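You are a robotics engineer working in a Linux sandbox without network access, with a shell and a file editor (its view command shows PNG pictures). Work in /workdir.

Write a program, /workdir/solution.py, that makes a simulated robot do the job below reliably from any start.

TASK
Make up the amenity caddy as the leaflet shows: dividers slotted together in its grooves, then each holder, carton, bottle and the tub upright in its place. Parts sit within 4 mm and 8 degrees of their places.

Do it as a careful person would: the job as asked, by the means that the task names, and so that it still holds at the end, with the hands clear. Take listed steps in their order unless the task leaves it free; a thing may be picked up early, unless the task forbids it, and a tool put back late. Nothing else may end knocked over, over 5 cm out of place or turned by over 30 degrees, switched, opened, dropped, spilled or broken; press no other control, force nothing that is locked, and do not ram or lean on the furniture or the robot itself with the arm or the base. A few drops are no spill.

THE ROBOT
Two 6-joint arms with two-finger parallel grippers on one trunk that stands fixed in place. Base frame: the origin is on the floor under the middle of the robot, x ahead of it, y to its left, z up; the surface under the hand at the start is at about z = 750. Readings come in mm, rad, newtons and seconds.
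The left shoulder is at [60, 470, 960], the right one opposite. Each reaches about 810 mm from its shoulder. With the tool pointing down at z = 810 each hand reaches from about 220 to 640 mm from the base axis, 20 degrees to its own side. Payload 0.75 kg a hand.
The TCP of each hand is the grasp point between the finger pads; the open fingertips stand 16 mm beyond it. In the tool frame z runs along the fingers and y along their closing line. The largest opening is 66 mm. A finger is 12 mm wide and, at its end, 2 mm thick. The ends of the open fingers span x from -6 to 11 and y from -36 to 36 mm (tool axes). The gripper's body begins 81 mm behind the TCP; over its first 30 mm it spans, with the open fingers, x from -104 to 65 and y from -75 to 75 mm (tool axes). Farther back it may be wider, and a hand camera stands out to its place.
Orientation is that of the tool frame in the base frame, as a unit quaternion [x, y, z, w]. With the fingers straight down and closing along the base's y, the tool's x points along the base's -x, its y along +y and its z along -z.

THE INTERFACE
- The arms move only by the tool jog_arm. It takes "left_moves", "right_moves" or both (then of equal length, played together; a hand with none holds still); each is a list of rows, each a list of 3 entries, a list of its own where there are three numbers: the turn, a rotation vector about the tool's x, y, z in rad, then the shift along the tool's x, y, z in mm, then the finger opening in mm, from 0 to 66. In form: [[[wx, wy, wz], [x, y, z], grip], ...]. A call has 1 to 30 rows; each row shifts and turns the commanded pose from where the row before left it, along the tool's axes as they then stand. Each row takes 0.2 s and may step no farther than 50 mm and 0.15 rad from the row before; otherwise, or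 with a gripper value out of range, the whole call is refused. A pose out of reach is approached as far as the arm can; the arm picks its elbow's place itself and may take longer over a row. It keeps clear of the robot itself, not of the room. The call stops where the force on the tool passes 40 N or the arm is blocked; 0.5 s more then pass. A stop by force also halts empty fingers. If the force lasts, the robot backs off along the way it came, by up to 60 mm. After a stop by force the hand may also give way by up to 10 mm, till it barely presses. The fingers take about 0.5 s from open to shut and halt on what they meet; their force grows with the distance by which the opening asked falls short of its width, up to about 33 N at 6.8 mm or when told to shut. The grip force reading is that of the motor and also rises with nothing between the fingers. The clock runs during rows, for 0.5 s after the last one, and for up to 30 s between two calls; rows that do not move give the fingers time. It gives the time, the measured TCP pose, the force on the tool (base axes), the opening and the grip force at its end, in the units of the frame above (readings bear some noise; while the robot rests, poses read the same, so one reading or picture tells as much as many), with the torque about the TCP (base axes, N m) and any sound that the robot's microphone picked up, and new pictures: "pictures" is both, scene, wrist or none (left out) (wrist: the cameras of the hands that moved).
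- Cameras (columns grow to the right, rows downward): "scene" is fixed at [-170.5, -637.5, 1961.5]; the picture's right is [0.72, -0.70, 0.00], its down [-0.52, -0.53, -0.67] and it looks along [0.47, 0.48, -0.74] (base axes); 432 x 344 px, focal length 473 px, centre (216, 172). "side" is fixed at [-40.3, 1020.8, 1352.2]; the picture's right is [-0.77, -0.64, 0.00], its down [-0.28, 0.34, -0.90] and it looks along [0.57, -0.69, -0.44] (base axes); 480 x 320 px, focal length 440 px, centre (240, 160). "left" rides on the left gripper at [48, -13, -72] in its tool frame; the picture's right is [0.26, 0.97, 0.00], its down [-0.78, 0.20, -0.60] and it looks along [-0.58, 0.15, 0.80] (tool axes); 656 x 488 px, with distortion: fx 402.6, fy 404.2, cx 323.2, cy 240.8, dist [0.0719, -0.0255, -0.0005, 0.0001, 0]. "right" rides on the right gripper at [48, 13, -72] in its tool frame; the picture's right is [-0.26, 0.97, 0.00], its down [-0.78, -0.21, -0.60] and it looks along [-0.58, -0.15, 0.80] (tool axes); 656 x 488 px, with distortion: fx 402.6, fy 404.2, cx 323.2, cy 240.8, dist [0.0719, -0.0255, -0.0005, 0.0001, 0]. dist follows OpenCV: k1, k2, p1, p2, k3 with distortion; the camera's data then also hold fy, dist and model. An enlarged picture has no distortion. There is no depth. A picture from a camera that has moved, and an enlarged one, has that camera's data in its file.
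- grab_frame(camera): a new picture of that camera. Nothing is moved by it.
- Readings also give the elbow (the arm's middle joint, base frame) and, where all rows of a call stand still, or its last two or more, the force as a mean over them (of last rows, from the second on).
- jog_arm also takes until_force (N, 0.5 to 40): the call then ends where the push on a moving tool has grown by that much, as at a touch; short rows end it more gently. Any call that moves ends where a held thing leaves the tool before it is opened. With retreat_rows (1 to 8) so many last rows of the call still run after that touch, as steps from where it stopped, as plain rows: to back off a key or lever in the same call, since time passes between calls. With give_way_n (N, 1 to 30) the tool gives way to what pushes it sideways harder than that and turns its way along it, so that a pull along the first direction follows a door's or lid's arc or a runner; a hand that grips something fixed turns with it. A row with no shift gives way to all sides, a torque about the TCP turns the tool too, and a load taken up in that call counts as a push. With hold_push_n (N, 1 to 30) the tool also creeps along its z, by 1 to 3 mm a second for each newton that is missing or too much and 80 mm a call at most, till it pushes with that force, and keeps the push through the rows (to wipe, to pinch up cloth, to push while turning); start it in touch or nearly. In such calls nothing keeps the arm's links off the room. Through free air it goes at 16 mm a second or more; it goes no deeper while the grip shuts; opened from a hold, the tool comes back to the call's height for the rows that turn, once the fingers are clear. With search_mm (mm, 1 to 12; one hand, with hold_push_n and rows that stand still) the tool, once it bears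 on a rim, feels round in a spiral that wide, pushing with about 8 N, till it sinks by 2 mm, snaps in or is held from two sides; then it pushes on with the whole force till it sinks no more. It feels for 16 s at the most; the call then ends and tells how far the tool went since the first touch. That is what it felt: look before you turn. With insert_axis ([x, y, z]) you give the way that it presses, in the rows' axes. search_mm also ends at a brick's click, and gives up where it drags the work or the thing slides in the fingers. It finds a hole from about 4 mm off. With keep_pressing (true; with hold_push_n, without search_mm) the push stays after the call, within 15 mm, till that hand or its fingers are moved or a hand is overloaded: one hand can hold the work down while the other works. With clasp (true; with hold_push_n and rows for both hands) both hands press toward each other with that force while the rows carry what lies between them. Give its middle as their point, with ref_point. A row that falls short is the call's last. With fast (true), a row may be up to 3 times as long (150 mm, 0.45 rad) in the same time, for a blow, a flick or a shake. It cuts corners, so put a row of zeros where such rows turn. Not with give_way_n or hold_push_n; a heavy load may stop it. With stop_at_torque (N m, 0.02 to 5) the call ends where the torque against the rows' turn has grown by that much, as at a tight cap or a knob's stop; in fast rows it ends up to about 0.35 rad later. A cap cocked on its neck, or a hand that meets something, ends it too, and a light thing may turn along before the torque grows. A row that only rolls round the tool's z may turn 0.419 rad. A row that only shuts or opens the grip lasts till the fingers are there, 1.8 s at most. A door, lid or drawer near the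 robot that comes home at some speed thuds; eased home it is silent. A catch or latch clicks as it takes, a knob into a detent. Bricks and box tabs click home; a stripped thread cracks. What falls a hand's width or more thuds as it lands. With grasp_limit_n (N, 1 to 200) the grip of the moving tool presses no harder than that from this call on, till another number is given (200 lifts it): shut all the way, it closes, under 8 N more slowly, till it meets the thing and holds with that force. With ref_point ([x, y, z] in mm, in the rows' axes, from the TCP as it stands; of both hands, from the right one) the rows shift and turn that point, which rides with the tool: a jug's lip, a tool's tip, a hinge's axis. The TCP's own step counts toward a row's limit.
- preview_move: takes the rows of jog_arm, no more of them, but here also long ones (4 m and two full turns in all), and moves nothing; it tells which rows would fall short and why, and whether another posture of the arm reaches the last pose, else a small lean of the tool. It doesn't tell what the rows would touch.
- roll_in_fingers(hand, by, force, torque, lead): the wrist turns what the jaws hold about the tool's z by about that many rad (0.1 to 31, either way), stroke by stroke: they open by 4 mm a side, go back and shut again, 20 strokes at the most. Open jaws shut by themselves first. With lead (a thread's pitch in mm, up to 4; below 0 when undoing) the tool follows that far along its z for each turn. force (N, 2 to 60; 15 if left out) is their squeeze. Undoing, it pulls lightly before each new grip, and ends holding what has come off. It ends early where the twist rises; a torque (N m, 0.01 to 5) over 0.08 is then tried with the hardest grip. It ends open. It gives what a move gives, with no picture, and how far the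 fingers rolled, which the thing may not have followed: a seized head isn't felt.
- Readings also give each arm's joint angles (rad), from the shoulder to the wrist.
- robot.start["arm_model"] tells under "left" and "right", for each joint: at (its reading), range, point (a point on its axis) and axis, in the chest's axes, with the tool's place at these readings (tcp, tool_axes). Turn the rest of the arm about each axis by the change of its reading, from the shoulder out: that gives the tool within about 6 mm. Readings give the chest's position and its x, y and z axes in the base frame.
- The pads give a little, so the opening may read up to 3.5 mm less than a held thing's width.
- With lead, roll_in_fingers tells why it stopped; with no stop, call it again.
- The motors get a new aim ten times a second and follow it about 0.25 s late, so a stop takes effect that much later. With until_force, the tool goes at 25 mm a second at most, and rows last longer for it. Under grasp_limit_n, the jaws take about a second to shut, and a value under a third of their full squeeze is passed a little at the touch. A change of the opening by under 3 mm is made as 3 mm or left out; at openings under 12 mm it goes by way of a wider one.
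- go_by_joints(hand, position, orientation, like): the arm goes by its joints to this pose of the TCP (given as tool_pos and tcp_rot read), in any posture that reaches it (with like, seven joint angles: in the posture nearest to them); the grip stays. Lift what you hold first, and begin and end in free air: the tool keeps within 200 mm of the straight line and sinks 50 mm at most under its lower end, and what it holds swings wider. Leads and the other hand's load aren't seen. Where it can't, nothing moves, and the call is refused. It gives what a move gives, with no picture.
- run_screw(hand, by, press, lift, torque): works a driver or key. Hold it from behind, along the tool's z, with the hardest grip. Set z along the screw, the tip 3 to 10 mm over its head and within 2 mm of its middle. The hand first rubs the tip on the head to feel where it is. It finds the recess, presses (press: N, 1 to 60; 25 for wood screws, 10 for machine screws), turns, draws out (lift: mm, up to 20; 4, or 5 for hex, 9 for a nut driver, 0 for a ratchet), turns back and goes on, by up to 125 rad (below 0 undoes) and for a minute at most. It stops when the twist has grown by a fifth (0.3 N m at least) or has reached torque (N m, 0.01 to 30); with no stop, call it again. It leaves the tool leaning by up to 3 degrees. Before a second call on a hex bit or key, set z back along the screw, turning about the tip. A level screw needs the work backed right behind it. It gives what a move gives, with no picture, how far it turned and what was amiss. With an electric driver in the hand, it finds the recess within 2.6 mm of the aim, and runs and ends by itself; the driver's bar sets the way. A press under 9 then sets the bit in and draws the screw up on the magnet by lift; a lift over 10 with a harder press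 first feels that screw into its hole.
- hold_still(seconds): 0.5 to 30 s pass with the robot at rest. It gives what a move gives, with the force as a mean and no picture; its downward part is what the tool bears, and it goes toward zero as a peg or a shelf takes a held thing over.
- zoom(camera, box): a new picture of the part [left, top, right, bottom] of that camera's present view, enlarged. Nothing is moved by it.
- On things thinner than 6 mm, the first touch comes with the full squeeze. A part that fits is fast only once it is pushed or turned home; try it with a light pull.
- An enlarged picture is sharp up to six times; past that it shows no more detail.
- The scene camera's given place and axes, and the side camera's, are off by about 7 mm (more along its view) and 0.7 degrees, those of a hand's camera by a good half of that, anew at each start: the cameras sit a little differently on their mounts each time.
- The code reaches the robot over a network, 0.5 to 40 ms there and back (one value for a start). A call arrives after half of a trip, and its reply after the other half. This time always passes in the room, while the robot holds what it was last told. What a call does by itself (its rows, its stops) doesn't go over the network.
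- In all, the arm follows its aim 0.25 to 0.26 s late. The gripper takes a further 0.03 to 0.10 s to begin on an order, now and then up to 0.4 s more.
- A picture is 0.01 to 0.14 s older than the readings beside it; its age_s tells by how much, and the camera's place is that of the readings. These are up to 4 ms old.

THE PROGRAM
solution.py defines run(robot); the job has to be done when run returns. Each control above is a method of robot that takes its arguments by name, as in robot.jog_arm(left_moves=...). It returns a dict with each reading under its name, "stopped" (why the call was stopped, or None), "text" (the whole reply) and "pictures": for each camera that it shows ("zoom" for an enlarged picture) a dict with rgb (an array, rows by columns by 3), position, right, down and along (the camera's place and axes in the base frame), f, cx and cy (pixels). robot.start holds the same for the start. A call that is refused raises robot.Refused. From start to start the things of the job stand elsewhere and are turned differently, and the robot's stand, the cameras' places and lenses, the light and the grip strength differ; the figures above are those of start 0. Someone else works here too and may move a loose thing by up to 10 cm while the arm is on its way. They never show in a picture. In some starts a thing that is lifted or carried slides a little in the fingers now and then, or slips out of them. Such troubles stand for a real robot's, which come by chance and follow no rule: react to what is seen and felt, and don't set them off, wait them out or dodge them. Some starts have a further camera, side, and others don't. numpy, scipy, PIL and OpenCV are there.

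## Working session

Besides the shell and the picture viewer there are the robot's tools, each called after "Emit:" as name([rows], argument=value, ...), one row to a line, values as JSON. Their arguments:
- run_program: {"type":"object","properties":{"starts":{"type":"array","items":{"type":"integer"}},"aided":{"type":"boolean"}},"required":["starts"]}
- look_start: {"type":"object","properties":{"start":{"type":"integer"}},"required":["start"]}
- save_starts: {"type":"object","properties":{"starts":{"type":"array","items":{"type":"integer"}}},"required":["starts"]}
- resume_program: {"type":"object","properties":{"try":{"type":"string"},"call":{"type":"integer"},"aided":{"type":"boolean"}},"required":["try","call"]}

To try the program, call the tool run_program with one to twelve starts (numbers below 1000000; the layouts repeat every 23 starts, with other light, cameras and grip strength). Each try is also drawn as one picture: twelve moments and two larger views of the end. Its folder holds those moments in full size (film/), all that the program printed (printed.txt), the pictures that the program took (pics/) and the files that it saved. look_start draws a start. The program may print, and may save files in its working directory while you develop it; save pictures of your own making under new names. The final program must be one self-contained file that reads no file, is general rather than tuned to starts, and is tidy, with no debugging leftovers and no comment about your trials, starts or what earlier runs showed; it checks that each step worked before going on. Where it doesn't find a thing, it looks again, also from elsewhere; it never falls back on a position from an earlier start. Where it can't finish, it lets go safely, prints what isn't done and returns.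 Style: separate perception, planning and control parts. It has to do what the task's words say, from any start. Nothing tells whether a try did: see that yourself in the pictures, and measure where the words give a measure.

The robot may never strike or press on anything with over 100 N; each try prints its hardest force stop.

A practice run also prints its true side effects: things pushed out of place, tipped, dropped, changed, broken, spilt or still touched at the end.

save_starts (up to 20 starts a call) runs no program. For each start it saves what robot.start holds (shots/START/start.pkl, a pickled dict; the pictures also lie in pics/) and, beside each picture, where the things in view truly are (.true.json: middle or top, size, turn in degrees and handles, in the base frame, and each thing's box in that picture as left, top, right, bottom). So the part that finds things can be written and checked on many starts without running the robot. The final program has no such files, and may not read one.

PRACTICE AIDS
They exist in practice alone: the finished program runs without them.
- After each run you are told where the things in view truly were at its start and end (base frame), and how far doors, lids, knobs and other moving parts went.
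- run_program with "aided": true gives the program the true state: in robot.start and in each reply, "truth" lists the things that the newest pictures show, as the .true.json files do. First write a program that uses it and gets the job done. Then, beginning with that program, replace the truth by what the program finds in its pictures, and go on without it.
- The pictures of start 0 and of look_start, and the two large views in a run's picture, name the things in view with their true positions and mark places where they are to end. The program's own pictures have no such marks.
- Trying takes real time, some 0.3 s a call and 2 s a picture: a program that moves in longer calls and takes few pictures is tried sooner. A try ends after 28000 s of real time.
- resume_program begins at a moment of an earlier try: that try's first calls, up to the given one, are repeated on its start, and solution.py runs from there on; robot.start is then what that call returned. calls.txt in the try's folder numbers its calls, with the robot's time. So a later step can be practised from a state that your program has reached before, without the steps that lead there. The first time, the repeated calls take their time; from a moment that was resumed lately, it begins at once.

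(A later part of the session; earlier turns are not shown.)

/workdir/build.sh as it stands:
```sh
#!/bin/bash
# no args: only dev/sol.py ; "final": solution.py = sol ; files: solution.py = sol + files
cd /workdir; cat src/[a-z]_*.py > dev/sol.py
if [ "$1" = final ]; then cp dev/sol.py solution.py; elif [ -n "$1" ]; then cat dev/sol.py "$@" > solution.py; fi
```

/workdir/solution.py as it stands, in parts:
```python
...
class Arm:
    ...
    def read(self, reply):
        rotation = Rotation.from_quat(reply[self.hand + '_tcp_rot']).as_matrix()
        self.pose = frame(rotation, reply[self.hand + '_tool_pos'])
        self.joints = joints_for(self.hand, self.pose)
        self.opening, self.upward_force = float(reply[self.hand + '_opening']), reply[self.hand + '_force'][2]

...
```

```bash
cd /workdir && cat src/g_job.py
```

```text
# ======================================================================================
# The job
# ======================================================================================

SEARCH_ORDER = sorted(THINGS, key=lambda name: (name in DIVIDERS, name not in PARTS))
SWEEP = [np.array([x, y]) for x in (500.0, 300.0) for y in np.arange(-480.0, 481, 160)]


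class Stuck(Exception):
    """The job can't go on."""


class Lookout:
    """Finding things with the hands' cameras, and keeping track of those that get moved."""

    def __init__(self, rig):
        self.rig, self.belief = rig, rig.belief
        self.last_seen, self.stood_at, self.handled = {}, {}, set()

    def inspect(self, spot, distance, wanted=(), turn=0.0, hands=None):
        """Look at a spot from above, and search the picture for wanted and lost things. Gives the look's verdicts."""
        rig, belief = self.rig, self.belief
        for hand in hands or sorted(HANDS, key=lambda hand: -SIDES[hand] * spot[1]):
            if not belief.load(hand):
                rig.rest(other_hand(hand))
                tool = plan_overview(belief, hand, np.array([*spot[:2], TABLE + 30]), distance, turn * SIDES[hand])
                if tool is not None:
                    break
        else:
            return {}
        rig.arms[hand].grip = WIDEST
        rig.travel(hand, tool)
        seen = rig.look(hand)
        for name in belief.loose():
            if seen.get(name) is False:
                self.lose(name)
            elif seen.get(name) and name in belief.facing:
                belief.reconsider(rig.views[hand], hand, name)
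        for name in SEARCH_ORDER:
            if name not in belief.poses and (name in wanted or name in self.last_seen):
                belief.search(rig.views[hand], hand, name, may_have_fallen=name in self.handled)
        self.last_seen.update({name: belief.pose(name)[:2, 3] for name in belief.loose()})
        return seen

    def lose(self, name):
        self.last_seen[name] = self.belief.pose(name)[:2, 3]
        if self.belief.stands(name) or name not in self.stood_at:
            self.stood_at[name] = self.last_seen[name]
        self.belief.forget(name)

    def find(self, names, guess):
        """Look until a second picture has confirmed each of these things: about a guess first, then all over.

        Only a tray can be done without.
        """
        belief, confirmed, doubts = self.belief, set(), Counter()
        spots = [None] * 4 + sorted(SWEEP, key=lambda spot: np.linalg.norm(spot - guess))
        for turn in itertools.cycle(np.array([0, -25, 20, -50]) * DEG):
            confirmed &= set(belief.known())
            fresh = [name for name in names if belief.knows(name) and name not in confirmed and doubts[name] < 3]
            missing = [name for name in names if not belief.knows(name)]
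            if fresh:
                doubts.update(fresh)
                spot, distance = np.mean([self.last_seen[name] for name in fresh], axis=0), 450
            elif missing and spots:
                spot, distance = spots.pop(0), 500
                if spot is None:
                    spot = np.mean([self.last_seen[name] for name in names if name in self.last_seen] or [guess], 0)
            else:
                break
            seen = self.inspect(spot, distance, names, turn)
            confirmed |= {name for name in seen if seen[name]}
        if set(missing) - set(TRAYS):
            raise Stuck('did not find the ' + ', '.join(missing))
        for name in missing:
            self.last_seen.pop(name, None)

    def find_lost(self):
        while lost := [name for name in SEARCH_ORDER if name in self.last_seen and name not in self.belief.poses]:
            self.find(lost[:1], self.last_seen[lost[0]])

    def look_over(self, name, distance=410, turn=-25 * DEG, hands=None):
        """Look at a thing's place from afar, then find whatever has gone. Gives the look's verdicts."""
        seen = self.inspect(self.belief.pose(name)[:2, 3], distance, (), turn, hands)
        self.find_lost()
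        return seen

    def study(self, name):
        """Look at a toppled part from several sides, which tells its top from its foot and how it leans."""
        hand, looks = 'left' if self.last_seen[name][1] > 0 else 'right', []
        for turn in np.array([-90, 40, -20]) * DEG:
            self.look_over(name, 300, turn, [hand])
            looks.append((self.rig.views[hand], self.belief.surroundings(name)))
        if name in DIVIDERS:
            self.belief.retilt(looks, name)
            self.belief.observe(self.rig.views[hand], hand, name)
        elif name in PLAIN and name in self.stood_at:
            self.belief.point_away(name, self.stood_at[name])

    def survey(self):
        """Find the trays with their parts, and the caddy; each hand sees the caddy, so that both agree on it."""
        self.rig.move({hand: [RESTS[hand]] for hand in HANDS})
        for hand, tray in zip(HANDS, TRAYS):
            stock = [name for name in PARTS if TRAY_OF[name] == tray]
            self.find(stock + [tray], np.array([500, 40 + 290 * SIDES[hand]]))
            between = np.mean([self.last_seen[name] for name in stock], axis=0) - (0, 290 * SIDES[hand])
            self.inspect(self.last_seen.get('caddy', between), 410, ['caddy'], -30 * DEG, [hand])
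        self.last_seen.setdefault('caddy', between)
        self.find_lost()

    def missing_from_caddy(self, names):
        """Look into the caddy from several sides. Gives those of these parts that the pictures show to be gone."""
        suspects, denials = set(names), Counter()
        for turn, hand in itertools.product(np.array([-40, 10]) * DEG, HANDS):
            seen = self.look_over('caddy', 330, turn, [hand]) if suspects else {}
            suspects -= {name for name in seen if seen[name]}
            denials.update(name for name in seen if seen[name] is False)
        return [name for name in names if name in suspects and denials[name] > 1]


class Job:
    """The steps of the job, each checked before the next."""

    def __init__(self, robot):
        self.rig = Rig(robot)
        self.belief, self.lookout = self.rig.belief, Lookout(self.rig)
        self.grasps, self.seated = {}, set()

    def take_hold(self, name, grasp, wary=False, least=GOOD_FIT):
        """Close a hand on a thing, after looking at it on the way down. True if the fingers have it.

        least is how well it has to fit a picture. A wary hand also stays away if a thing nearby isn't where it was.
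        """
        rig, belief, hand = self.rig, self.belief, grasp.hand
        closing = (belief.pose(name) @ grasp.hold)[:3, 1]
        up = unit(Z - closing[2] * closing)

        def over(height):
            return shifted(belief.pose(name) @ grasp.hold, up * height)

        def look():
            seen = rig.look(hand, [name])
            return {**seen, name: seen[name] or belief.observe(rig.views[hand], hand, name, least)}

        def in_order(seen):
            strays = [other for other in belief.loose() if seen.get(other) is False
                      and np.linalg.norm((belief.pose(other) - over(0))[:2, 3]) < 150]
            return not (wary and strays) and fits_in(belief, hand, over(0), grasp.width, name, grasp.margin)

        back = -over(0)[:3, 2] if over(0)[2, 0] < 0 else up
        rig.arms[hand].grip = WIDEST
        rig.travel(hand, shifted(over(grasp.depth + 10), 40 * back))
        first = look()
        if first[name] is False or not in_order(first):
            return False
        rig.arms[hand].grip = grasp.opening
        rig.move({hand: [over(grasp.depth + 8)]}, 2 * GENTLE)
        second = look()[name]
        if second is False or not (first[name] or second) or not in_order({}):
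            return False
        self.lookout.handled |= {name} & set(PARTS)
        rig.settle(hand, over(grasp.depth + 6), 1.5)
        if rig.held_up(hand, over(grasp.depth + 6)):
            return False
        rig.move({hand: [over(0)]}, GENTLE, free=False)
        if np.linalg.norm(rig.miss(hand, over(0))) > 7:
            return False
        rig.settle(hand, over(0), 1.5, 2)
        held = inverse(belief.pose(hand)) @ belief.pose(name)
        if not max(grasp.width - 6, 1.4) < rig.grip(hand, 0, SQUEEZES.get(THINGS[name][0], 200)) < grasp.width + 2:
            rig.grip(hand, grasp.opening)
            return False
        if name in PARTS:
            belief.put(name, shifted(inverse(grasp.hold), (held - inverse(grasp.hold))[:3, 3] * (1, 0, 1)), SLID, hand)
            belief.loosen(name, belief.play(name))
            self.grasps[hand] = grasp
        return True

    def put_down(self, hand):
        """Stand a held part on the bare table. One that has swivelled too far rights itself as it touches."""
        rig, belief, name, grasp = self.rig, self.belief, self.belief.load(hand), self.grasps[hand]
        rig.rest(other_hand(hand))
        for hold in (inverse(belief.poses[name]), grasp.hold):
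            place = plan_parking(belief, hand, name, hold, grasp.width)
            if place is not None:
                break
        else:
            raise Stuck('no room to put down the ' + name)
        rig.travel(hand, shifted(place @ hold, 25 * Z))
        rig.move({hand: [shifted(place @ hold, -4 * Z)]}, GENTLE / 2, free=False)
        rig.relax(hand)
        belief.put(name, place, STANDING)
        rig.grip(hand, grasp.opening)
        rig.rise(hand, grasp.depth + 40, GENTLE)

    def caddy_follows(self, hand, hold):
        """Take the caddy to have moved along with a hand."""
        pose = self.belief.pose(hand) @ inverse(hold)
        self.belief.put('caddy', upright((*pose[:2, 3], TABLE), yaw_of(pose)), STANDING)

    def draw_caddy_near(self):
        """Drag the empty caddy by its leading wall to where both arms reach all of it, as far as there is a way."""
        rig, belief = self.rig, self.belief
        for _ in range(8):
            goal = plan_drawing_near(belief)
            grasp = goal is not None and plan_haul(belief, goal)
            if not grasp:
                return
            rig.rest(other_hand(grasp.hand))
            if self.take_hold('caddy', grasp):
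                rig.drag(grasp.hand, goal @ grasp.hold)
                self.caddy_follows(grasp.hand, grasp.hold)
                rig.grip(grasp.hand, grasp.opening)
            rig.rise(grasp.hand, 50)
            self.lookout.look_over('caddy', 330, -50 * DEG, [grasp.hand])

    def shove(self, goal, hand, hold):
        """Slide the full caddy to a goal with the open fingertips. True if a picture then shows where it is."""
        rig, belief = self.rig, self.belief
        way = unit((goal - belief.pose('caddy'))[:3, 3])

        def ready():
            return shifted(belief.pose('caddy') @ hold, -STAND_OFF * way)

        if np.linalg.norm(rig.miss(hand, ready())) > 30:
            rig.rest(other_hand(hand))
            rig.arms[hand].grip = WIDEST
            rig.travel(hand, shifted(ready(), 50 * Z))
            if not rig.look(hand, ['caddy'])['caddy']:
                return False
            rig.settle(hand, shifted(ready(), 25 * Z), 2)
        rig.move({hand: [ready()]}, GENTLE)
        rig.drag(hand, goal @ hold)
        self.caddy_follows(hand, hold)
        rig.move({hand: [ready()]}, GENTLE)
        return rig.look(hand, ['caddy'])['caddy']

    def push_caddy_back(self, home):
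        for _ in range(10):
            goal = plan_pushing_back(self.belief, home)
            way = goal is not None and plan_shove(self.belief, goal)
            if not way:
                break
            if not self.shove(goal, *way):
                self.lookout.look_over('caddy')
        if np.linalg.norm(self.belief.pose('caddy')[:2, 3] - home) > 45:
            raise Stuck('no way to slide the caddy back to where it stood')

    def hand_over(self, name, lift):
        """Have the other hand take a lifted part by its top. Gives its grasp, or lays the part back and gives None."""
        rig, belief, giver = self.rig, self.belief, lift.hand
        start = belief.pose(giver)
        rig.rest(other_hand(giver))
        rig.travel(giver, plan_meeting(belief, giver, name, lift.hold)[0])
        for _ in range(3):
            belief.loosen(name, belief.play(name))
            rig.look(giver, [name])
            grasp = plan_grasp(belief, name, 3)
            if grasp is None:
                continue
            if self.take_hold(name, grasp):
                rig.grip(giver, lift.opening)
                rig.move({giver: [belief.pose(giver) @ frame(place=-100 * Z)]}, 2 * GENTLE)
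                rig.rest(giver)
                return grasp
            rig.rise(grasp.hand, 60)
        rig.rest(other_hand(giver))
        rig.travel(giver, start)
        rig.move({giver: [shifted(start, -22 * Z)]}, GENTLE, free=False)
        self.lookout.lose(name)
        rig.grip(giver, lift.opening)
        return None

    def fetch(self, name):
        """Pick a part up by its top; a toppled one is lifted by its side and handed over. Gives the grasp."""
        belief, lifts = self.belief, []
        for attempt in range(7):
            self.lookout.find_lost()
            if not belief.stands(name):
                self.lookout.study(name)
            lift = None if belief.stands(name) else plan_lift(belief, name, lifts)
            lifts += [lift] if lift else []
            grasp = lift or plan_grasp(belief, name, 4.5 if attempt < 2 else 2.5)
            if grasp and self.take_hold(name, grasp, wary=attempt == 0, least=GOOD_FIT if attempt < 3 else POOR_FIT):
                self.rig.rise(grasp.hand, 25, GENTLE)
                grasp = self.hand_over(name, lift) if lift else grasp
                if grasp:
                    return grasp
                continue
            if grasp:
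                self.rig.rise(grasp.hand, 50)
            self.lookout.look_over(name, turn=-25 * DEG * (attempt % 3))
        raise Stuck('could not pick up the ' + name)

    def install(self, name):
        """Bring a part to its place, starting over where it slips away or doesn't go in."""
        for _ in range(5):
            try:
                grasp = self.fetch(name)
                if Insertion(self.rig, self.lookout, name, grasp).run():
                    self.seated.add(name)
                    return
                if self.belief.load(grasp.hand):
                    self.put_down(grasp.hand)
            except Slipped:
                self.lookout.lose(name)
        raise Stuck('could not seat the ' + name)

    def fill(self):
        """Put the parts in in the leaflet's order, look them over, and bring back any that has left."""
        for name in PLACES:
            self.install(name)
        for name in self.lookout.missing_from_caddy(list(PLACES)):
            self.seated.remove(name)
            self.lookout.lose(name)
            self.install(name)

    def let_go(self):
        """Stand down whatever is held, and take the hands away."""
        for hand in HANDS:
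            if name := self.belief.load(hand):
                with contextlib.suppress(Slipped, Stuck):
                    self.put_down(hand)
                if self.belief.load(hand):
                    self.belief.forget(name)
        self.rig.rest(*HANDS)


class Insertion:
    """Setting one held part into its place, under the eyes of both hands.

    The part swivels between the pads at the slightest catch, so only pictures can tell that it is in.
    """

    def __init__(self, rig, lookout, name, grasp):
        self.rig, self.belief, self.lookout = rig, rig.belief, lookout
        self.name, self.grasp, self.hand = name, grasp, grasp.hand
        self.parent, self.shape = PLACES[name][0], THINGS[name][0]
        self.mouth = THINGS[self.parent][0].size[2] - PLACES[name][1][2, 3]
        self.setting, self.viewpoints = None, []

    def plan(self):
        """Choose how to set the part in as it is now held. False if there is no way."""
        belief = self.belief
        cost, self.setting = plan_setting(belief, self.hand, self.name, inverse(belief.poses[self.name]),
                                          self.grasp.width, Room(belief.bodies(but=[self.name])), 1.0)
        return np.isfinite(cost)

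    def above(self, height):
        """The part's pose at a height above its seat."""
        return self.belief.pose(self.parent) @ shifted(self.setting.seat, Z * height)

    def tool(self, height):
        return self.above(height) @ inverse(self.belief.poses[self.name])

    def heights(self):
        """How high the points of the part's foot are above its seat."""
        return carry(inverse(self.above(0)) @ self.belief.pose(self.name), self.shape.foot)[:, 2]

    def watch(self, touched=False):
        """Look with both cameras. Gives those of the part, its parent and the caddy that either of them confirms."""
        wanted = list(dict.fromkeys(['caddy', self.parent, self.name]))
        for name in wanted if touched else ():
            self.belief.loosen(name, self.belief.play(name) / (1 if name == self.name else 30))
        looks = [self.rig.look(hand, wanted) for hand in (other_hand(self.hand), self.hand)]
        return {name for name in wanted if any(seen[name] for seen in looks)}

    def approach(self):
        """Bring the part over its place. True once the cameras have seen both as expected."""
        rig, belief, hand, watcher = self.rig, self.belief, self.hand, other_hand(self.hand)
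        for _ in range(4):
            if not self.plan():
                return False
            viewpoint = plan_watch(belief, rig.views, hand, self.name, self.above(self.mouth + 4), self.viewpoints)
            if viewpoint is not None:
                self.viewpoints.append(viewpoint)
                rig.travel(watcher, viewpoint)
            planned = self.tool(self.mouth)
            rig.travel(hand, planned, steps=2)
            seen = self.watch()
            if 'caddy' not in seen:
                self.lookout.look_over('caddy')
                continue
            if self.name in DIVIDERS:
                belief.reconsider(rig.views[watcher], watcher, self.name)
            if self.name not in seen:
                belief.observe(rig.views[watcher], watcher, self.name, 0.7, 8)
            elif np.linalg.norm(twist_between(planned, self.tool(self.mouth)) * (100, 100, 100, 1, 1, 1)) < 35:
                rig.move({hand: [self.tool(self.heights().mean()), self.tool(self.mouth + 5)]}, 1.5 * GENTLE)
                self.watch()
                return True
        return False

    def workable(self):
        """Whether the arm can still put the part in as it has swivelled."""
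        return fits_in(self.belief, self.hand, self.tool(self.setting.short + 3), self.grasp.width, self.name, -1)

    def enter(self):
        """Get the whole foot past the rim."""
        rig, hand, mouth = self.rig, self.hand, self.mouth
        for attempt in range(6):
            if not self.workable():
                break
            rig.settle(hand, self.tool(mouth + 2.5), 1.0, 2)
            rig.stir(hand, self.tool(mouth - 6), 1.2 + 0.3 * min(attempt, 4))
            if self.name in self.watch(touched=True) and self.heights().max() < mouth - 2.5:
                return True
            rig.rise(hand, mouth + 3 - self.heights().min(), GENTLE)
        return False

    def sink(self, height):
        """Go down in short steps, stirring where the part hangs or is hidden. True if it gets down to that height."""
        rig, hand, aim = self.rig, self.hand, height - 3 * (height == self.setting.short)
        for attempt in range(5):
            before = np.inf
            while height + 1.2 < self.heights().mean() < before - 3:
                before = self.heights().mean()
                rig.move({hand: [self.tool(max(before - 8, aim))]}, GENTLE / 2, free=False)
            rig.relax(hand)
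            seen = self.name in self.watch(touched=True)
            if self.heights().max() < height + 3 and (seen or attempt > 0):
                return True
            if self.heights().max() > self.mouth - 2 or not self.workable():
                break
            rig.stir(hand, self.tool(self.heights().mean() - 4), 1.6 + 0.3 * attempt)
        return False

    def lower(self):
        """A divider jams easily, so it is looked at on the way down too."""
        stages = [height for height in (21, 11) if self.name in DIVIDERS and height > self.setting.short + 4]
        return all(map(self.sink, stages + [self.setting.short]))

    def release(self):
        """Let go and look. True if the part sits in its place."""
        rig, belief, name, fall = self.rig, self.belief, self.name, self.heights().min()
        left_at = inverse(belief.pose(self.parent)) @ shifted(belief.pose(name), -Z * fall)
        belief.put(name, left_at, spread(2 * DEG, (1, 1, 1 + abs(fall) / 2)), self.parent)
        rig.grip(self.hand, max(self.setting.opening, 14))
        rig.rise(self.hand, self.grasp.depth + 30)
        if name not in self.watch() and self.lookout.missing_from_caddy([name]):
            self.lookout.lose(name)
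            return False
        if self.heights().max() > 3.5:
            return False
        belief.put(name, PLACES[name][1], spread(0.5 * DEG, (0.8, 0.8, 0.3)), self.parent)
        return True

    def run(self):
        """True if the part sits in its place; otherwise it may still be in the hand."""
        try:
            for _ in range(3):
                if not self.approach():
                    break
                if self.enter() and self.lower():
                    return self.release()
                self.rig.rise(self.hand, self.mouth + 10 - self.heights().min(), GENTLE)
                self.belief.loosen(self.name, self.belief.play(self.name))
        except Slipped:
            if np.linalg.norm((self.belief.pose(self.name) - self.above(0))[:2, 3]) > 8:
                raise
            return self.release()
        return False


def run(robot):
    job = Job(robot)
    try:
        job.lookout.survey()
        home = job.lookout.last_seen['caddy']
        job.draw_caddy_near()
        job.fill()
        job.push_caddy_back(home)
    except (Stuck, robot.Refused) as trouble:
        missing = [name for name in PLACES if name not in job.seated]
        print(f'Not done: {trouble}. Parts not in their places:', ', '.join(missing) or 'none')
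    job.let_go()
```

```bash
cd /workdir && cat src/d_belief.py
```

```text
# ======================================================================================
# Perception, part 2: what all pictures tell together
# ======================================================================================

ARM_BIAS, ARM_SWAY, CAMERA_MOUNT = spread(2.5 * DEG, 6), spread(0.7 * DEG, 2.5), spread(0.35 * DEG, 4)
SWAY_LENGTH = 300.0
STANDING = spread(np.array([0.2, 0.2, 4]) * DEG, (7, 7, 0.3))
TOPPLED = spread(np.array([20, 7, 5]) * DEG, 7)
NUDGED = spread(np.array([0.3, 0.3, 1.5]) * DEG, (2, 2, 0.5))
SWIVELLED, SLID = spread(np.array([0.7, 3.5, 0.7]) * DEG, (1.5, 0.3, 1.5)), spread(0, (2.5, 0.2, 2.5))
END_FOR_END, HALF_TURNS = upright((0, 0, 0), np.pi), np.pi * np.array([0 * Z, Z, X, Y])
SURE_FIT, GOOD_FIT, POOR_FIT, ENOUGH_EDGES = 0.78, 0.55, 0.4, 14


class Belief:
    """A Kalman filter over the things' poses, the cameras' mounts and the errors of the arms' readings.

    Each pose is kept in the frame of its parent: the base (None), a hand or another thing. An
    arm's error is a fixed bias plus a sway that changes as the arm moves.
    """

    def __init__(self, readings, cameras):
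        keys = [(hand, kind) for hand in HANDS for kind in ('bias', 'sway', 'camera')] + list(THINGS)
        self.slots = {key: slice(6 * index, 6 * index + 6) for index, key in enumerate(keys)}
        self.covariance = np.zeros((6 * len(keys), 6 * len(keys)))
        self.poses, self.parents, self.errors, self.facing = {}, {}, {}, {}
        self.readings, self.swayed_at = dict(readings), dict(readings)
        self.openings = dict.fromkeys(HANDS, WIDEST)
        for hand in HANDS:
            self.put((hand, 'camera'), inverse(readings[hand]) @ cameras[hand], CAMERA_MOUNT, hand)
            for kind, doubt in (('bias', ARM_BIAS), ('sway', ARM_SWAY)):
                self.errors[hand, kind] = np.zeros(6)
                self.loosen((hand, kind), doubt)

    def put(self, key, pose, doubt, parent=None):
        self.poses[key], self.parents[key] = pose, parent
        self.covariance[self.slots[key]] = self.covariance[:, self.slots[key]] = 0
        self.loosen(key, doubt)

    def forget(self, name):
        self.poses.pop(name, None)
        self.facing.pop(name, None)

    def loosen(self, key, doubt):
        self.covariance[self.slots[key], self.slots[key]] += doubt

    def sway(self, hand):
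        """Let an arm's error change by as much as the way since its last picture allows."""
        moved = twist_between(self.swayed_at[hand], self.readings[hand])
        kept = np.exp(-(moved[3:] @ moved[3:] + 400 ** 2 * moved[:3] @ moved[:3]) / SWAY_LENGTH ** 2)
        slot = self.slots[hand, 'sway']
        self.errors[hand, 'sway'] *= kept
        self.covariance[slot] *= kept
        self.covariance[:, slot] *= kept
        self.loosen((hand, 'sway'), ARM_SWAY * (1 - kept ** 2) + spread(0.05 * DEG, 0.15))
        self.swayed_at[hand] = self.readings[hand]

    def error(self, hand):
        return self.errors[hand, 'bias'] + self.errors[hand, 'sway']

    def as_read(self, hand, tool):
        """The reading at which the tool truly has this pose."""
        return nudged(tool, -self.error(hand))

    def pose(self, key):
        """Where a hand's tool, a camera or a thing is in the base frame."""
        if key in HANDS:
            return nudged(self.readings[key], self.error(key))
        return self.poses[key] if self.parents[key] is None else self.pose(self.parents[key]) @ self.poses[key]

    def slopes(self, key):
        """How that pose's twist follows from the filter's state."""
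        slopes = np.zeros((6, len(self.covariance)))
        if key in HANDS:
            slopes[:, self.slots[key, 'bias']] = slopes[:, self.slots[key, 'sway']] = np.eye(6)
        elif self.parents[key] is None:
            slopes[:, self.slots[key]] = np.eye(6)
        else:
            parent = self.pose(self.parents[key])
            slopes = lever(self.pose(key)[:3, 3] - parent[:3, 3]) @ self.slopes(self.parents[key])
            slopes[:, self.slots[key]] = np.kron(np.eye(2), parent[:3, :3])
        return slopes

    def slopes_from(self, key, observer):
        return self.slopes(key) - lever(self.pose(key)[:3, 3] - self.pose(observer)[:3, 3]) @ self.slopes(observer)

    def doubt_from(self, key, observer):
        slopes = self.slopes_from(key, observer)
        return slopes @ self.covariance @ slopes.T

    def knows(self, key):
        return key is None or key in HANDS or key in self.poses and self.knows(self.parents[key])

    def known(self):
        return [name for name in THINGS if self.knows(name)]

    def loose(self):
        """The known things that stand by themselves."""
        return [name for name in self.known() if self.parents[name] is None]

    def stands(self, name):
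        return self.pose(name)[2, 2] > 0.95

    def load(self, hand):
        return next((name for name in self.known() if self.parents[name] == hand), None)

    def play(self, name):
        """How a thing may move when it is touched, in its parent's axes. A held one swivels between the pads."""
        if self.parents[name] not in HANDS:
            return NUDGED
        to_foot = lever(self.poses[name][:3, 3] - PAD)
        return to_foot @ SWIVELLED @ to_foot.T

    def body(self, key):
        if key in HANDS:
            return Body(fingertips_shape(self.openings[key]), 'black', self.pose(key), 0)
        return Body(*THINGS[key], self.pose(key), 0)

    def bodies(self, but=()):
        return [self.body(name) for name in self.known() if name not in but]

    def veil(self, hand, tool=None):
        """A gripper as something that hides things."""
        pose = self.pose(hand) if tool is None else tool
        return Body(gripper_shape(round(self.openings[hand])), 'black', pose, 2)

    def surroundings(self, name):
        """What may hide a thing or lie behind it. Until the trays are found, a part is taken to stand on one."""
        if name in HANDS:
            return []
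        bodies = self.bodies(but=[name]) + [self.veil(hand) for hand in HANDS] + [PLATFORM]
        if name in PARTS and not self.knows(TRAY_OF[name]):
            bodies.append(Body(TRAY_GROUND, 'brown', upright((*self.pose(name)[:2, 3], TABLE)), 0))
        return bodies

    def shown(self, view, name):
        """Whether a thing's middle lies well inside a picture and near enough to be measured."""
        middle = carry(self.pose(name), THINGS[name][0].centre)
        return view.shows(view.project(middle), 25) and 0 < (middle - view.eye) @ view.pose[:3, 2] < 600

    def sight(self, view, hand, key, slack, turned=False):
        """Fit a thing to a picture, allowing it that slack (in its parent's axes) beyond the filter's doubt."""
        view.pose, body = self.pose((hand, 'camera')), self.body(key)
        body = body._replace(pose=body.pose @ END_FOR_END) if turned else body
        slack = in_axes(self.pose(self.parents[key]), slack) if self.parents.get(key) else slack
        return locate(view, body, self.surroundings(key), self.doubt_from(key, (hand, 'camera')) + slack)

    def absorb(self, hand, key, sighting, slack):
        """Correct everything by a sighting. One that the filter can't explain means that the thing has moved."""
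        information, slopes = sighting.information, self.slopes_from(key, (hand, 'camera'))
        for moved in (False, True):
            weight = np.linalg.solve(np.eye(6) + information @ slopes @ self.covariance @ slopes.T, information)
            if moved or key in HANDS or sighting.twist @ weight @ sighting.twist < 30:
                break
            self.loosen(key, 2 * slack)
        gain = self.covariance @ slopes.T @ weight
        change = gain @ sighting.twist
        self.covariance -= gain @ slopes @ self.covariance
        self.covariance = (self.covariance + self.covariance.T) / 2
        for other, slot in self.slots.items():
            if other in self.errors:
                self.errors[other] += change[slot]
            elif other in self.poses:
                self.poses[other] = nudged(self.poses[other], change[slot])

    def observe(self, view, hand, key, least=GOOD_FIT, widening=1):
        """Look for a known thing near its place: True if it is there, False if not, None if the view can't tell."""
        slack = np.zeros((6, 6)) if key in HANDS else self.play(key) * widening ** 2
        sighting = self.sight(view, hand, key, slack)
        if sighting is None or sighting.count < ENOUGH_EDGES * (1 + (widening > 1)):
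            return None
        if sighting.quality < least:
            return False if sighting.quality < POOR_FIT else None
        if key not in HANDS:
            self.loosen(key, self.play(key) / 400)
        self.absorb(hand, key, sighting, slack)
        return True

    def review(self, view, hand, wanted):
        """Observe all that a picture shows. Sure fits go first, so that a doubtful one can't mislead the rest."""
        view.pose = self.pose((hand, 'camera'))
        names = [name for name in dict.fromkeys([*wanted, *THINGS])
                 if self.knows(name) and (name in wanted or self.shown(view, name))]
        seen = {name: self.observe(view, hand, name, SURE_FIT) for name in names}
        seen = {name: seen[name] or self.observe(view, hand, name) for name in names}
        return {name: seen[name] or name in wanted and self.observe(view, hand, name, 0.7, 4) or seen[name]
                for name in names}

    def reconsider(self, view, hand, name):
        """Some things fit nearly as well slid along themselves, end for end or, once toppled, upside down."""
        along = np.r_[0, 0, 0, self.poses[name][:3, 0]] * THINGS[name][0].size[0] / 10
        slack = np.outer(along, along) + spread(0.2 * DEG, 0.3)
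        for turned in (False, True) if name in DIVIDERS else ():
            fit, body = self.sight(view, hand, name, slack, turned), self.body(name)
            if fit and fit.quality > GOOD_FIT and np.linalg.norm(fit.twist[3:]) > 6:
                slid = body._replace(pose=nudged(body.pose @ (END_FOR_END if turned else np.eye(4)), fit.twist))
                if preference(view, slid, body, self.surroundings(name)) > 20:
                    self.loosen(name, slack)
                    self.absorb(hand, name, fit, slack)
                    self.facing.pop(name, None)
        view.pose, body = self.pose((hand, 'camera')), self.body(name)
        turns = [body.shape.turned(turn) for turn in HALF_TURNS[:2 if self.stands(name) else 4]]
        evidence = self.facing.get(name, np.zeros(4))
        for index, turn in enumerate(turns[1:], 1):
            evidence[index] += preference(view, body._replace(pose=body.pose @ turn), body, self.surroundings(name))
        best = evidence[:len(turns)].argmax()
        self.poses[name], self.facing[name] = self.poses[name] @ turns[best], evidence[np.arange(4) ^ best]

    def retilt(self, looks, name):
        """One picture shows a toppled plate alike at two tilts. Take the one that suits all these looks.

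        A look is a view and the thing's surroundings in it.
        """
        body, doubt = self.body(name), spread(2 * DEG, 4)

        def support(pose):
            sightings = [locate(view, body._replace(pose=pose), others, doubt) for view, others in looks]
            return sum(sighting.quality for sighting in sightings if sighting)

        tilts = [body.pose @ body.shape.turned(X * angle) for angle in np.arange(-72, 73, 8) * DEG]
        self.put(name, max(tilts, key=support), 4 * doubt)

    def point_away(self, name, place):
        """A thing that tips over lands with its top away from the place where it stood."""
        body = self.body(name)
        away = unit(carry(body.pose, body.shape.centre)[:2] - place)
        if body.pose[:3, 2] @ (*away, 2) < 0:
            self.poses[name] = self.poses[name] @ body.shape.turned(X * np.pi)

    def covers(self, names, place):
        """Whether a place on the table lies within the outline of one of these things."""
        return any((np.abs(carry(inverse(body.pose), place)) < body.shape.extent)[:2].all()
                   for body in map(self.body, filter(self.knows, names)))

    def candidates(self, view, name, shape):
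        """Poses at which a picture's colours suggest that a thing may stand, if it looks like that shape."""
        veils = [self.veil(hand) for hand in HANDS] + [PLATFORM] + (self.bodies(but=TRAYS) if name in TRAYS else [])
        others = self.bodies(but=TRAYS if name in PARTS else PARTS)
        stock = [self.pose(part)[:3, 3] for part in self.known() if TRAY_OF.get(part) == name]
        two_ended = shape.period > np.pi or shape is not THINGS[name][0]
        yaws = (0, np.pi / 2) if name in TRAYS else (0, np.pi) if two_ended else (0,)
        for place in likely_places(view, shape, THINGS[name][1], TABLE + TRAY_FLOOR * (name in PARTS), veils):
            if overlaps(shape, place, others) or stock and np.linalg.norm(np.mean(stock, axis=0) - place[:3, 3]) > 110:
                continue
            if name in PARTS and all(map(self.knows, TRAYS)):
                place[2, 3] = TABLE + TRAY_FLOOR * self.covers(TRAYS, place[:3, 3])
            yield from (place @ upright((0, 0, 0), yaw) for yaw in yaws)

    def best_fit(self, view, hand, name, guesses):
        """Of some guesses (a pose and its doubt) the one that fits a picture best: the fit, its sighting, the guess."""
        best = 0, None, None
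        for guess in guesses:
            self.put(name, *guess)
            sighting = self.sight(view, hand, name, NUDGED) if self.shown(view, name) else None
            if sighting and sighting.count >= ENOUGH_EDGES * (2 if name in PARTS else 5) and sighting.quality > best[0]:
                fitted = self.body(name)._replace(pose=nudged(guess[0], sighting.twist))
                if fills_its_outline(view, fitted, self.surroundings(name)):
                    best = sighting.quality, sighting, guess
            if best[0] > 0.93:
                break
        self.forget(name)
        return best

    def search(self, view, hand, name, may_have_fallen=False):
        """Look for a thing all over a picture. True if it is found."""
        view.pose, shape = self.pose((hand, 'camera')), THINGS[name][0]
        places, doubt = list(self.candidates(view, name, shape)), STANDING * (1 if name in PARTS else 4)
        quality, sighting, guess = self.best_fit(view, hand, name, [(place, doubt) for place in places])
        if may_have_fallen and quality < 0.88:
            guesses = [(place, in_axes(place, TOPPLED)) for place in places]
            for box, lying in ways_to_lie(shape):
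                guesses += [(place @ lying, in_axes(place, TOPPLED)) for place in self.candidates(view, name, box)]
            fallen = self.best_fit(view, hand, name, guesses)
            if fallen[0] > max(quality + 0.05, 0.7):
                quality, sighting, guess = fallen
        if quality < (0.62 if name in PARTS else 0.7):
            return False
        self.put(name, guess[0], guess[1] + spread((0, 0, 30 * DEG * (shape.period > 0)), (200, 200, 0)))
        self.absorb(hand, name, sighting, NUDGED)
        if shape.period > np.pi or not self.stands(name):
            self.reconsider(view, hand, name)
        return True


def overlaps(shape, pose, bodies):
    """Whether a thing at this pose would share its room with one of the bodies."""
    probes = carry(pose, shape.centre + np.outer([-0.3, 0, 0.3], X * shape.size[0]))
    return any(body.shape.distance(carry(inverse(body.pose), probes)).min() < 4 for body in bodies)
```

```bash
cd /workdir && cat src/f_control.py dev/log.py; cat src/a_head.py | head -60
```

```text
# ======================================================================================
# Control: moving soft arms to exact poses
# ======================================================================================

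JOINT_PLAY, TREMOR = np.array([3.0, 18.0, 8.0, 3.0, 5.0, 3.0]) / 1000, 0.002
ROW_LIMIT, LONGEST_SHIFT, LONGEST_TURN = 30, 48.0, 0.145
BRISK, GENTLE = 40.0, 10.0


class Slipped(Exception):
    """A held part has left the fingers."""


class Arm:
    """One arm as the motors see it.

    Friction holds each joint until its aim is some way ahead. The middle and the half width
    of that dead band are learnt from every free move, and aims are set ahead accordingly.
    """

    def __init__(self, hand, reply):
        self.hand = hand
        self.read(reply)
        self.aim, self.grip, self.holding = self.pose, WIDEST, 0.0
        self.band = np.c_[np.zeros(6), JOINT_PLAY]
        self.doubt = np.array([np.diag([play, 0.3 * play]) ** 2 for play in JOINT_PLAY])
        self.way = np.zeros(6)

    def read(self, reply):
        rotation = Rotation.from_quat(reply[self.hand + '_tcp_rot']).as_matrix()
        self.pose = frame(rotation, reply[self.hand + '_tool_pos'])
        self.joints = joints_for(self.hand, self.pose)
        self.opening, self.upward_force = float(reply[self.hand + '_opening']), reply[self.hand + '_force'][2]

    def rows_along(self, path):
        """Rows that lead the joints along a path of joint angles, one row or more for each."""
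        rows, before = [], self.joints
        for joints in path:
            step, before = joints - before, joints
            self.way = np.where(np.abs(step) > 1e-4, np.sign(step), 0)
            rows += self.rows_to(tool_at(self.hand, joints + self.band[:, 0] + self.way * self.band[:, 1]))
        return rows

    def rows_to(self, aim):
        turn, shift = turn_of(self.aim[:3, :3].T @ aim[:3, :3]), aim[:3, 3] - self.aim[:3, 3]
        count = int(max(np.linalg.norm(turn) / LONGEST_TURN, np.linalg.norm(shift) / LONGEST_SHIFT)) + 1
        rows = [[(turn / count).tolist(), (shift @ self.aim[:3, :3] @ spin(turn * index / count) / count).tolist(),
                 self.grip] for index in range(count)]
        self.aim = aim
        return rows

    def still_rows(self, count):
        return [[[0.0] * 3, [0.0] * 3, self.grip]] * count

    def learn(self, travel):
        """After a free move of so many rad, the joints that moved rest at one end of their dead bands."""
        lag = joints_for(self.hand, self.aim) - self.joints
        for joint in np.flatnonzero(self.way):
            drift = JOINT_PLAY[joint] * min(travel + 0.03, 0.6)
            doubt = self.doubt[joint] + np.diag([drift, 0.3 * drift]) ** 2
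            end = np.array([1.0, self.way[joint]])
            gain = doubt @ end / (end @ doubt @ end + TREMOR ** 2)
            self.band[joint] += gain * (lag[joint] - end @ self.band[joint])
            self.doubt[joint] = doubt - np.outer(gain, end @ doubt)
        self.band[:, 1] = np.clip(self.band[:, 1], 0.3 * JOINT_PLAY, 2.5 * JOINT_PLAY)

    def lose_aim(self):
        """A call that was cut short leaves the aim about where the tool is."""
        self.aim, self.way = self.pose, np.zeros(6)
        self.doubt[:, 0, 0] += JOINT_PLAY ** 2


class Rig:
    """The robot as the job uses it: moves to true poses, grips, and looks that keep the belief up to date."""

    def __init__(self, robot):
        self.robot, pictures = robot, robot.start['pictures']
        self.arms = {hand: Arm(hand, robot.start) for hand in HANDS}
        self.gains = {hand: white_balance(pictures[hand]['rgb']) for hand in HANDS}
        self.views = {hand: View(pictures[hand], self.gains[hand]) for hand in HANDS}
        self.belief = Belief({hand: self.arms[hand].pose for hand in HANDS},
                             {hand: self.views[hand].pose for hand in HANDS})
        self.calibrations = dict.fromkeys(HANDS, 0)

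    def note(self, reply):
        for hand, arm in self.arms.items():
            arm.read(reply)
            self.belief.readings[hand], self.belief.openings[hand] = arm.pose, round(2 * arm.opening) / 2

    def send(self, rows, **options):
        """Play each hand's rows. False if the robot stopped them."""
        count = max(map(len, rows.values())) + 1
        rows = {hand: moves + self.arms[hand].still_rows(count - len(moves)) for hand, moves in rows.items()}
        for first in range(0, count, ROW_LIMIT):
            moves = {hand + '_moves': moves[first:first + ROW_LIMIT] for hand, moves in rows.items()}
            reply = self.robot.jog_arm(**moves, **options)
            self.note(reply)
            for hand, arm in self.arms.items():
                halted = reply['stopped'] and (hand in rows or hand + ' hand' in reply['stopped'])
                if halted or hand + ' hand out of reach' in reply['text']:
                    arm.lose_aim()
            if reply['stopped']:
                self.note(self.robot.hold_still(seconds=1))
            self.check_loads()
            if reply['stopped']:
                return False
        return True

    def check_loads(self):
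        for hand, arm in self.arms.items():
            if self.belief.load(hand) and arm.opening < 0.5 * arm.holding:
                raise Slipped(hand)

    def follow(self, paths, free):
        """Lead each hand's joints along a path. free tells that nothing should be in touch at the end."""
        before = {hand: self.arms[hand].joints for hand in paths}
        done = self.send({hand: self.arms[hand].rows_along(path) for hand, path in paths.items()})
        for hand in paths if done and free else ():
            self.arms[hand].learn(np.abs(self.arms[hand].joints - before[hand]).max())
        return done

    def move(self, routes, pace=BRISK, free=True):
        """Lead each hand through its tool poses."""
        paths = {}
        for hand, tools in routes.items():
            poses = [self.arms[hand].pose] + [self.belief.as_read(hand, tool) for tool in tools]
            paths[hand] = [joints for leg in zip(poses, poses[1:]) for joints in passage(hand, *leg, pace)]
        return self.follow(paths, free)

    def stir(self, hand, tool, radius):
        """Sink to a pose and circle there, so that an edge that bears on a rim slides off it."""
        start, goal = self.arms[hand].pose, self.belief.as_read(hand, tool)
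        sinking = [nudged(start, twist_between(start, goal) * share) for share in (0.3, 0.6, 0.85, 1)]
        angles = np.arange(1, 17) * np.pi / 4
        circling = [shifted(goal, radius * min(0.4 + angle / 12, 1) * spin(Z * angle)[:, 0]) for angle in angles]
        return self.follow({hand: [joints_for(hand, pose) for pose in sinking + circling + [goal]]}, free=False)

    def travel(self, hand, goal, steps=3):
        """Take a hand over the top of everything to a goal, or with 2 steps to a place above it."""
        if not self.belief.load(other_hand(hand)) and not passes_other_arm(self.belief, hand, goal):
            self.rest(other_hand(hand))
        return any(self.move({hand: route(self.belief, hand, goal)[:steps]}) for _ in range(2))

    def rest(self, *hands):
        """Take hands out of the way."""
        away = [hand for hand in hands if np.linalg.norm(self.miss(hand, RESTS[hand])) > 40]
        if away:
            self.move({hand: route(self.belief, hand, RESTS[hand]) for hand in away})

    def rise(self, hand, height, pace=2 * GENTLE):
        self.move({hand: [shifted(self.belief.pose(hand), Z * height)]}, pace)

    def miss(self, hand, tool):
        return self.belief.pose(hand)[:3, 3] - tool[:3, 3]

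    def held_up(self, hand, tool):
        """Whether a hand has come down on something short of a pose."""
        return self.miss(hand, tool)[2] > 3 and self.arms[hand].upward_force > 12

    def settle(self, hand, tool, tolerance, tries=3):
        """Go to a pose nearby and correct until the tool rests within the tolerance of it."""
        for _ in range(tries):
            if np.linalg.norm(self.miss(hand, tool) * (1, 1, 0.5)) > tolerance and not self.held_up(hand, tool):
                self.move({hand: [tool]}, GENTLE)

    def drag(self, hand, tool):
        """Move something heavy along the table, making up for how far the soft arm lags."""
        self.move({hand: [tool]}, 1.5 * GENTLE, free=False)
        lag = self.miss(hand, tool) * (1, 1, 0)
        self.move({hand: [shifted(tool, -unit(lag) * min(np.linalg.norm(lag), 15))]}, GENTLE, free=False)
        self.relax(hand)

    def relax(self, hand):
        """Stop pushing on whatever the hand touches."""
        self.follow({hand: [self.arms[hand].joints]}, free=False)

    def grip(self, hand, opening, squeeze=200):
        """Open or shut the fingers, with at most that force; gives the opening that they come to."""
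        arm = self.arms[hand]
        arm.grip = float(opening)
        self.send({hand: arm.still_rows(1)}, grasp_limit_n=squeeze)
        arm.holding = arm.opening
        return arm.opening

    def look(self, hand, wanted=()):
        """Take a picture and check the things in it. Gives for each whether it is where it was thought to be."""
        belief = self.belief
        view = self.views[hand] = View(self.robot.grab_frame(camera=hand)['pictures'][hand], self.gains[hand])
        belief.sway(hand)
        if self.calibrations[hand] < 4 and belief.openings[hand] > WIDEST - 3:
            self.calibrations[hand] += bool(belief.observe(view, hand, hand, SURE_FIT))
        return belief.review(view, hand, wanted)

# ---------------- dev logging ----------------
import pickle, time, copy, traceback, sys
np.set_printoptions(precision=1, suppress=True, linewidth=200)
LOG=[]; TXT=[]; ST=dict(call=0,t=0,pic=0,last={},F={})
def say(*a): TXT.append(f"[{ST['call']} {ST['t']:.0f}s] "+' '.join(str(x) for x in a))
class Spy:
    def __init__(s,robot): s._r=robot; s.start=robot.start; s.Refused=robot.Refused
    def __getattr__(s,k):
        f=getattr(s._r,k)
        def g(**kw):
            r=f(**kw); ST['call']+=1; ST['t']=r.get('time_s',ST['t']); ST['reply']=r
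            if r.get('stopped'): say('STOPPED',r['stopped'])
            if r.get('pictures'): ST['pic']+=1
            x=[l for l in r['text'].split('\n') if l and not l.startswith(('time_s','left_','right_','chest','left joints allow','right joints allow'))]
            if x and k!='grab_frame': say('TEXT',' | '.join(x)[:300])
            LOG.append(('call',ST['call'],k,kw,{a:b for a,b in r.items() if a not in('pictures','text')}))
            return r
        return g
def wrap(cls,name,before=None,after=None):
    f=getattr(cls,name)
    def g(self,*a,**k):
        if before: before(self,*a,**k)
        r=f(self,*a,**k)
        if after: after(self,r,*a,**k)
        return r
    setattr(cls,name,g)
def short(n): return n if n in HANDS else ''.join(w[:2] for w in n.split()) if ' ' in n else n[:5]
def snap(b):
    c=copy.copy(b); d={k:copy.deepcopy(v) for k,v in c.__dict__.items()}; d['covariance']=d['covariance'].astype('f4'); return d
def _sight(b,r,view,hand,key,*a,**k): ST['sight']=r
wrap(Belief,'sight',after=_sight)
def _obs(b,r,view,hand,key,least=0,wide=1):
    s=ST['sight']
    if wide>1 and not r: return
    ST['last'][key]=f"{short(key)}{'W' if wide>1 else '+' if r else '?' if r is None else '!'}"+(f"{s.quality*100:.0f}/{s.count:.0f}" if s else '')+(f"~{np.linalg.norm(s.twist[3:]):.0f}" if r and np.linalg.norm(s.twist[3:])>2 else '')
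wrap(Belief,'observe',after=_obs)
def _lk0(rig,hand,*a): ST['last']={}; ST['pre']=snap(rig.belief)
def _lk(rig,r,hand,*a):
    say('look',hand[0],' '.join(ST['last'].values())); LOG.append(('look',ST['call'],hand,ST['pre'],snap(rig.belief),rig.gains[hand]))
wrap(Rig,'look',_lk0,_lk)
def _se(b,r,view,hand,name,**k):
    say('search',short(name),r,*((b.pose(name)[:3,3],f"{yaw_of(b.pose(name))/DEG:.0f}",f"t{np.degrees(np.arccos(np.clip(b.pose(name)[2,2],-1,1))):.0f}",b.facing.get(name,"")) if r else ()))
wrap(Belief,'search',after=_se)
def _mv(rig,r,routes,pace=0,free=True):
    for h,t in routes.items():
        m=twist_between(t[-1],rig.belief.pose(h))
        say(' mv',h[0],t[-1][:3,3],'miss',m[3:],m[:3]/DEG,'F',np.array(ST['reply'][h+'_force']),'' if free else 'C')
wrap(Rig,'move',after=_mv)
wrap(Rig,'stir',after=lambda rig,r,h,t,rad: say(' stir',h[0],f'{rad:.1f}','miss',rig.miss(h,t),'F',np.array(ST['reply'][h+'_force'])))
wrap(Rig,'grip',after=lambda rig,r,h,o,*a: say(' grip',h[0],o,'->',r,ST['reply'][h+'_grasp_force']))
def rel(b,name):
    par,seat=PLACES[name]; p=inverse(b.pose(par)@seat)@b.pose(name); per=THINGS[name][0].period
    z=p[:3,2]; d=b.doubt_from(name,par)
    return f"{p[:3,3]} tilt {np.array([-z[1],z[0]])/DEG} yaw {wrapped(yaw_of(p),per)/DEG if per else 0:.2f} sd {np.sqrt(np.diag(d)[3:]).round(2).tolist()}"
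wrap(Insertion,'watch',after=lambda j,r,*a,**k: say('  rel',short(j.name),'+'.join(map(short,sorted(r))),rel(j.belief,j.name),f"h {j.heights().min():.1f}..{j.heights().max():.1f}"))
for _c,_skip in ((Job,('__init__','caddy_follows')),(Lookout,('__init__','find_lost','look_over')),(Insertion,('__init__','above','tool','heights','watch','run','workable'))):
    for _n in [k for k,v in _c.__dict__.items() if callable(v) and k not in _skip]:
        wrap(_c,_n,(lambda n: lambda j,*a,**k: say('##',n,*[x for x in a if isinstance(x,(str,int,list)) or isinstance(x,np.ndarray) and x.ndim==1]))(_n),
             (lambda n: lambda j,r,*a,**k: r is False and say('#FAILED',n))(_n))
_run=run
def run(robot):
    t=time.time()
    try: _run(Spy(robot))
    except BaseException: say(traceback.format_exc()); print(traceback.format_exc()[-1500:])
    print(f"calls {ST['call']} pics {ST['pic']} sim {ST['t']:.0f}s real {time.time()-t:.0f}s cpu {time.process_time():.0f}s")
    open('log.txt','w').write('\n'.join(TXT)+'\n'); pickle.dump(LOG,open('log.pkl','wb'))
"""Make up the amenity caddy as its leaflet shows.

The caddy is drawn to where both arms reach it, filled in the leaflet's order and slid back.
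One hand carries each part while the other hand's camera watches it go in.

Parts of this file: geometry, models, perception, planning, control, job.
Units are mm, rad and s. A pose is a 4 x 4 matrix; a twist is a small turn about a
thing's origin followed by a shift, both along the base's axes.
"""
import contextlib
import functools
import itertools
from collections import Counter, namedtuple

import cv2
import numpy as np
from scipy.linalg import block_diag
from scipy.ndimage import gaussian_filter1d, maximum_filter1d
from scipy.spatial import ConvexHull
from scipy.spatial.transform import Rotation


# ======================================================================================
# Geometry
# ======================================================================================

X, Y, Z = np.eye(3)
DEG = np.pi / 180


def unit(v):
    return v / np.maximum(np.linalg.norm(v, axis=-1, keepdims=True), 1e-12)


def skew(v):
    return np.array([[0, -v[2], v[1]], [v[2], 0, -v[0]], [-v[1], v[0], 0]], float)


def spin(turn):
    """Rotation matrix of a rotation vector."""
    return cv2.Rodrigues(np.asarray(turn, float))[0]


def turn_of(rotation):
    return Rotation.from_matrix(rotation).as_rotvec()


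def frame(rotation=np.eye(3), place=(0, 0, 0)):
    pose = np.eye(4)
    pose[:3, :3], pose[:3, 3] = rotation, place
    return pose


def upright(place, yaw=0.0):
    return frame(spin(Z * yaw), place)


def inverse(pose):
    return frame(pose[:3, :3].T, -pose[:3, :3].T @ pose[:3, 3])
```

```bash
cd /workdir && awk 'length>120{print FILENAME": "FNR}' src/*.py; ./build.sh dev/log.py && python3 -c "import ast;ast.parse(open('solution.py').read());print('ok')" && OMP_NUM_THREADS=1 python3 -c "import solution;print('imports')"
```

```text
ok
imports
```

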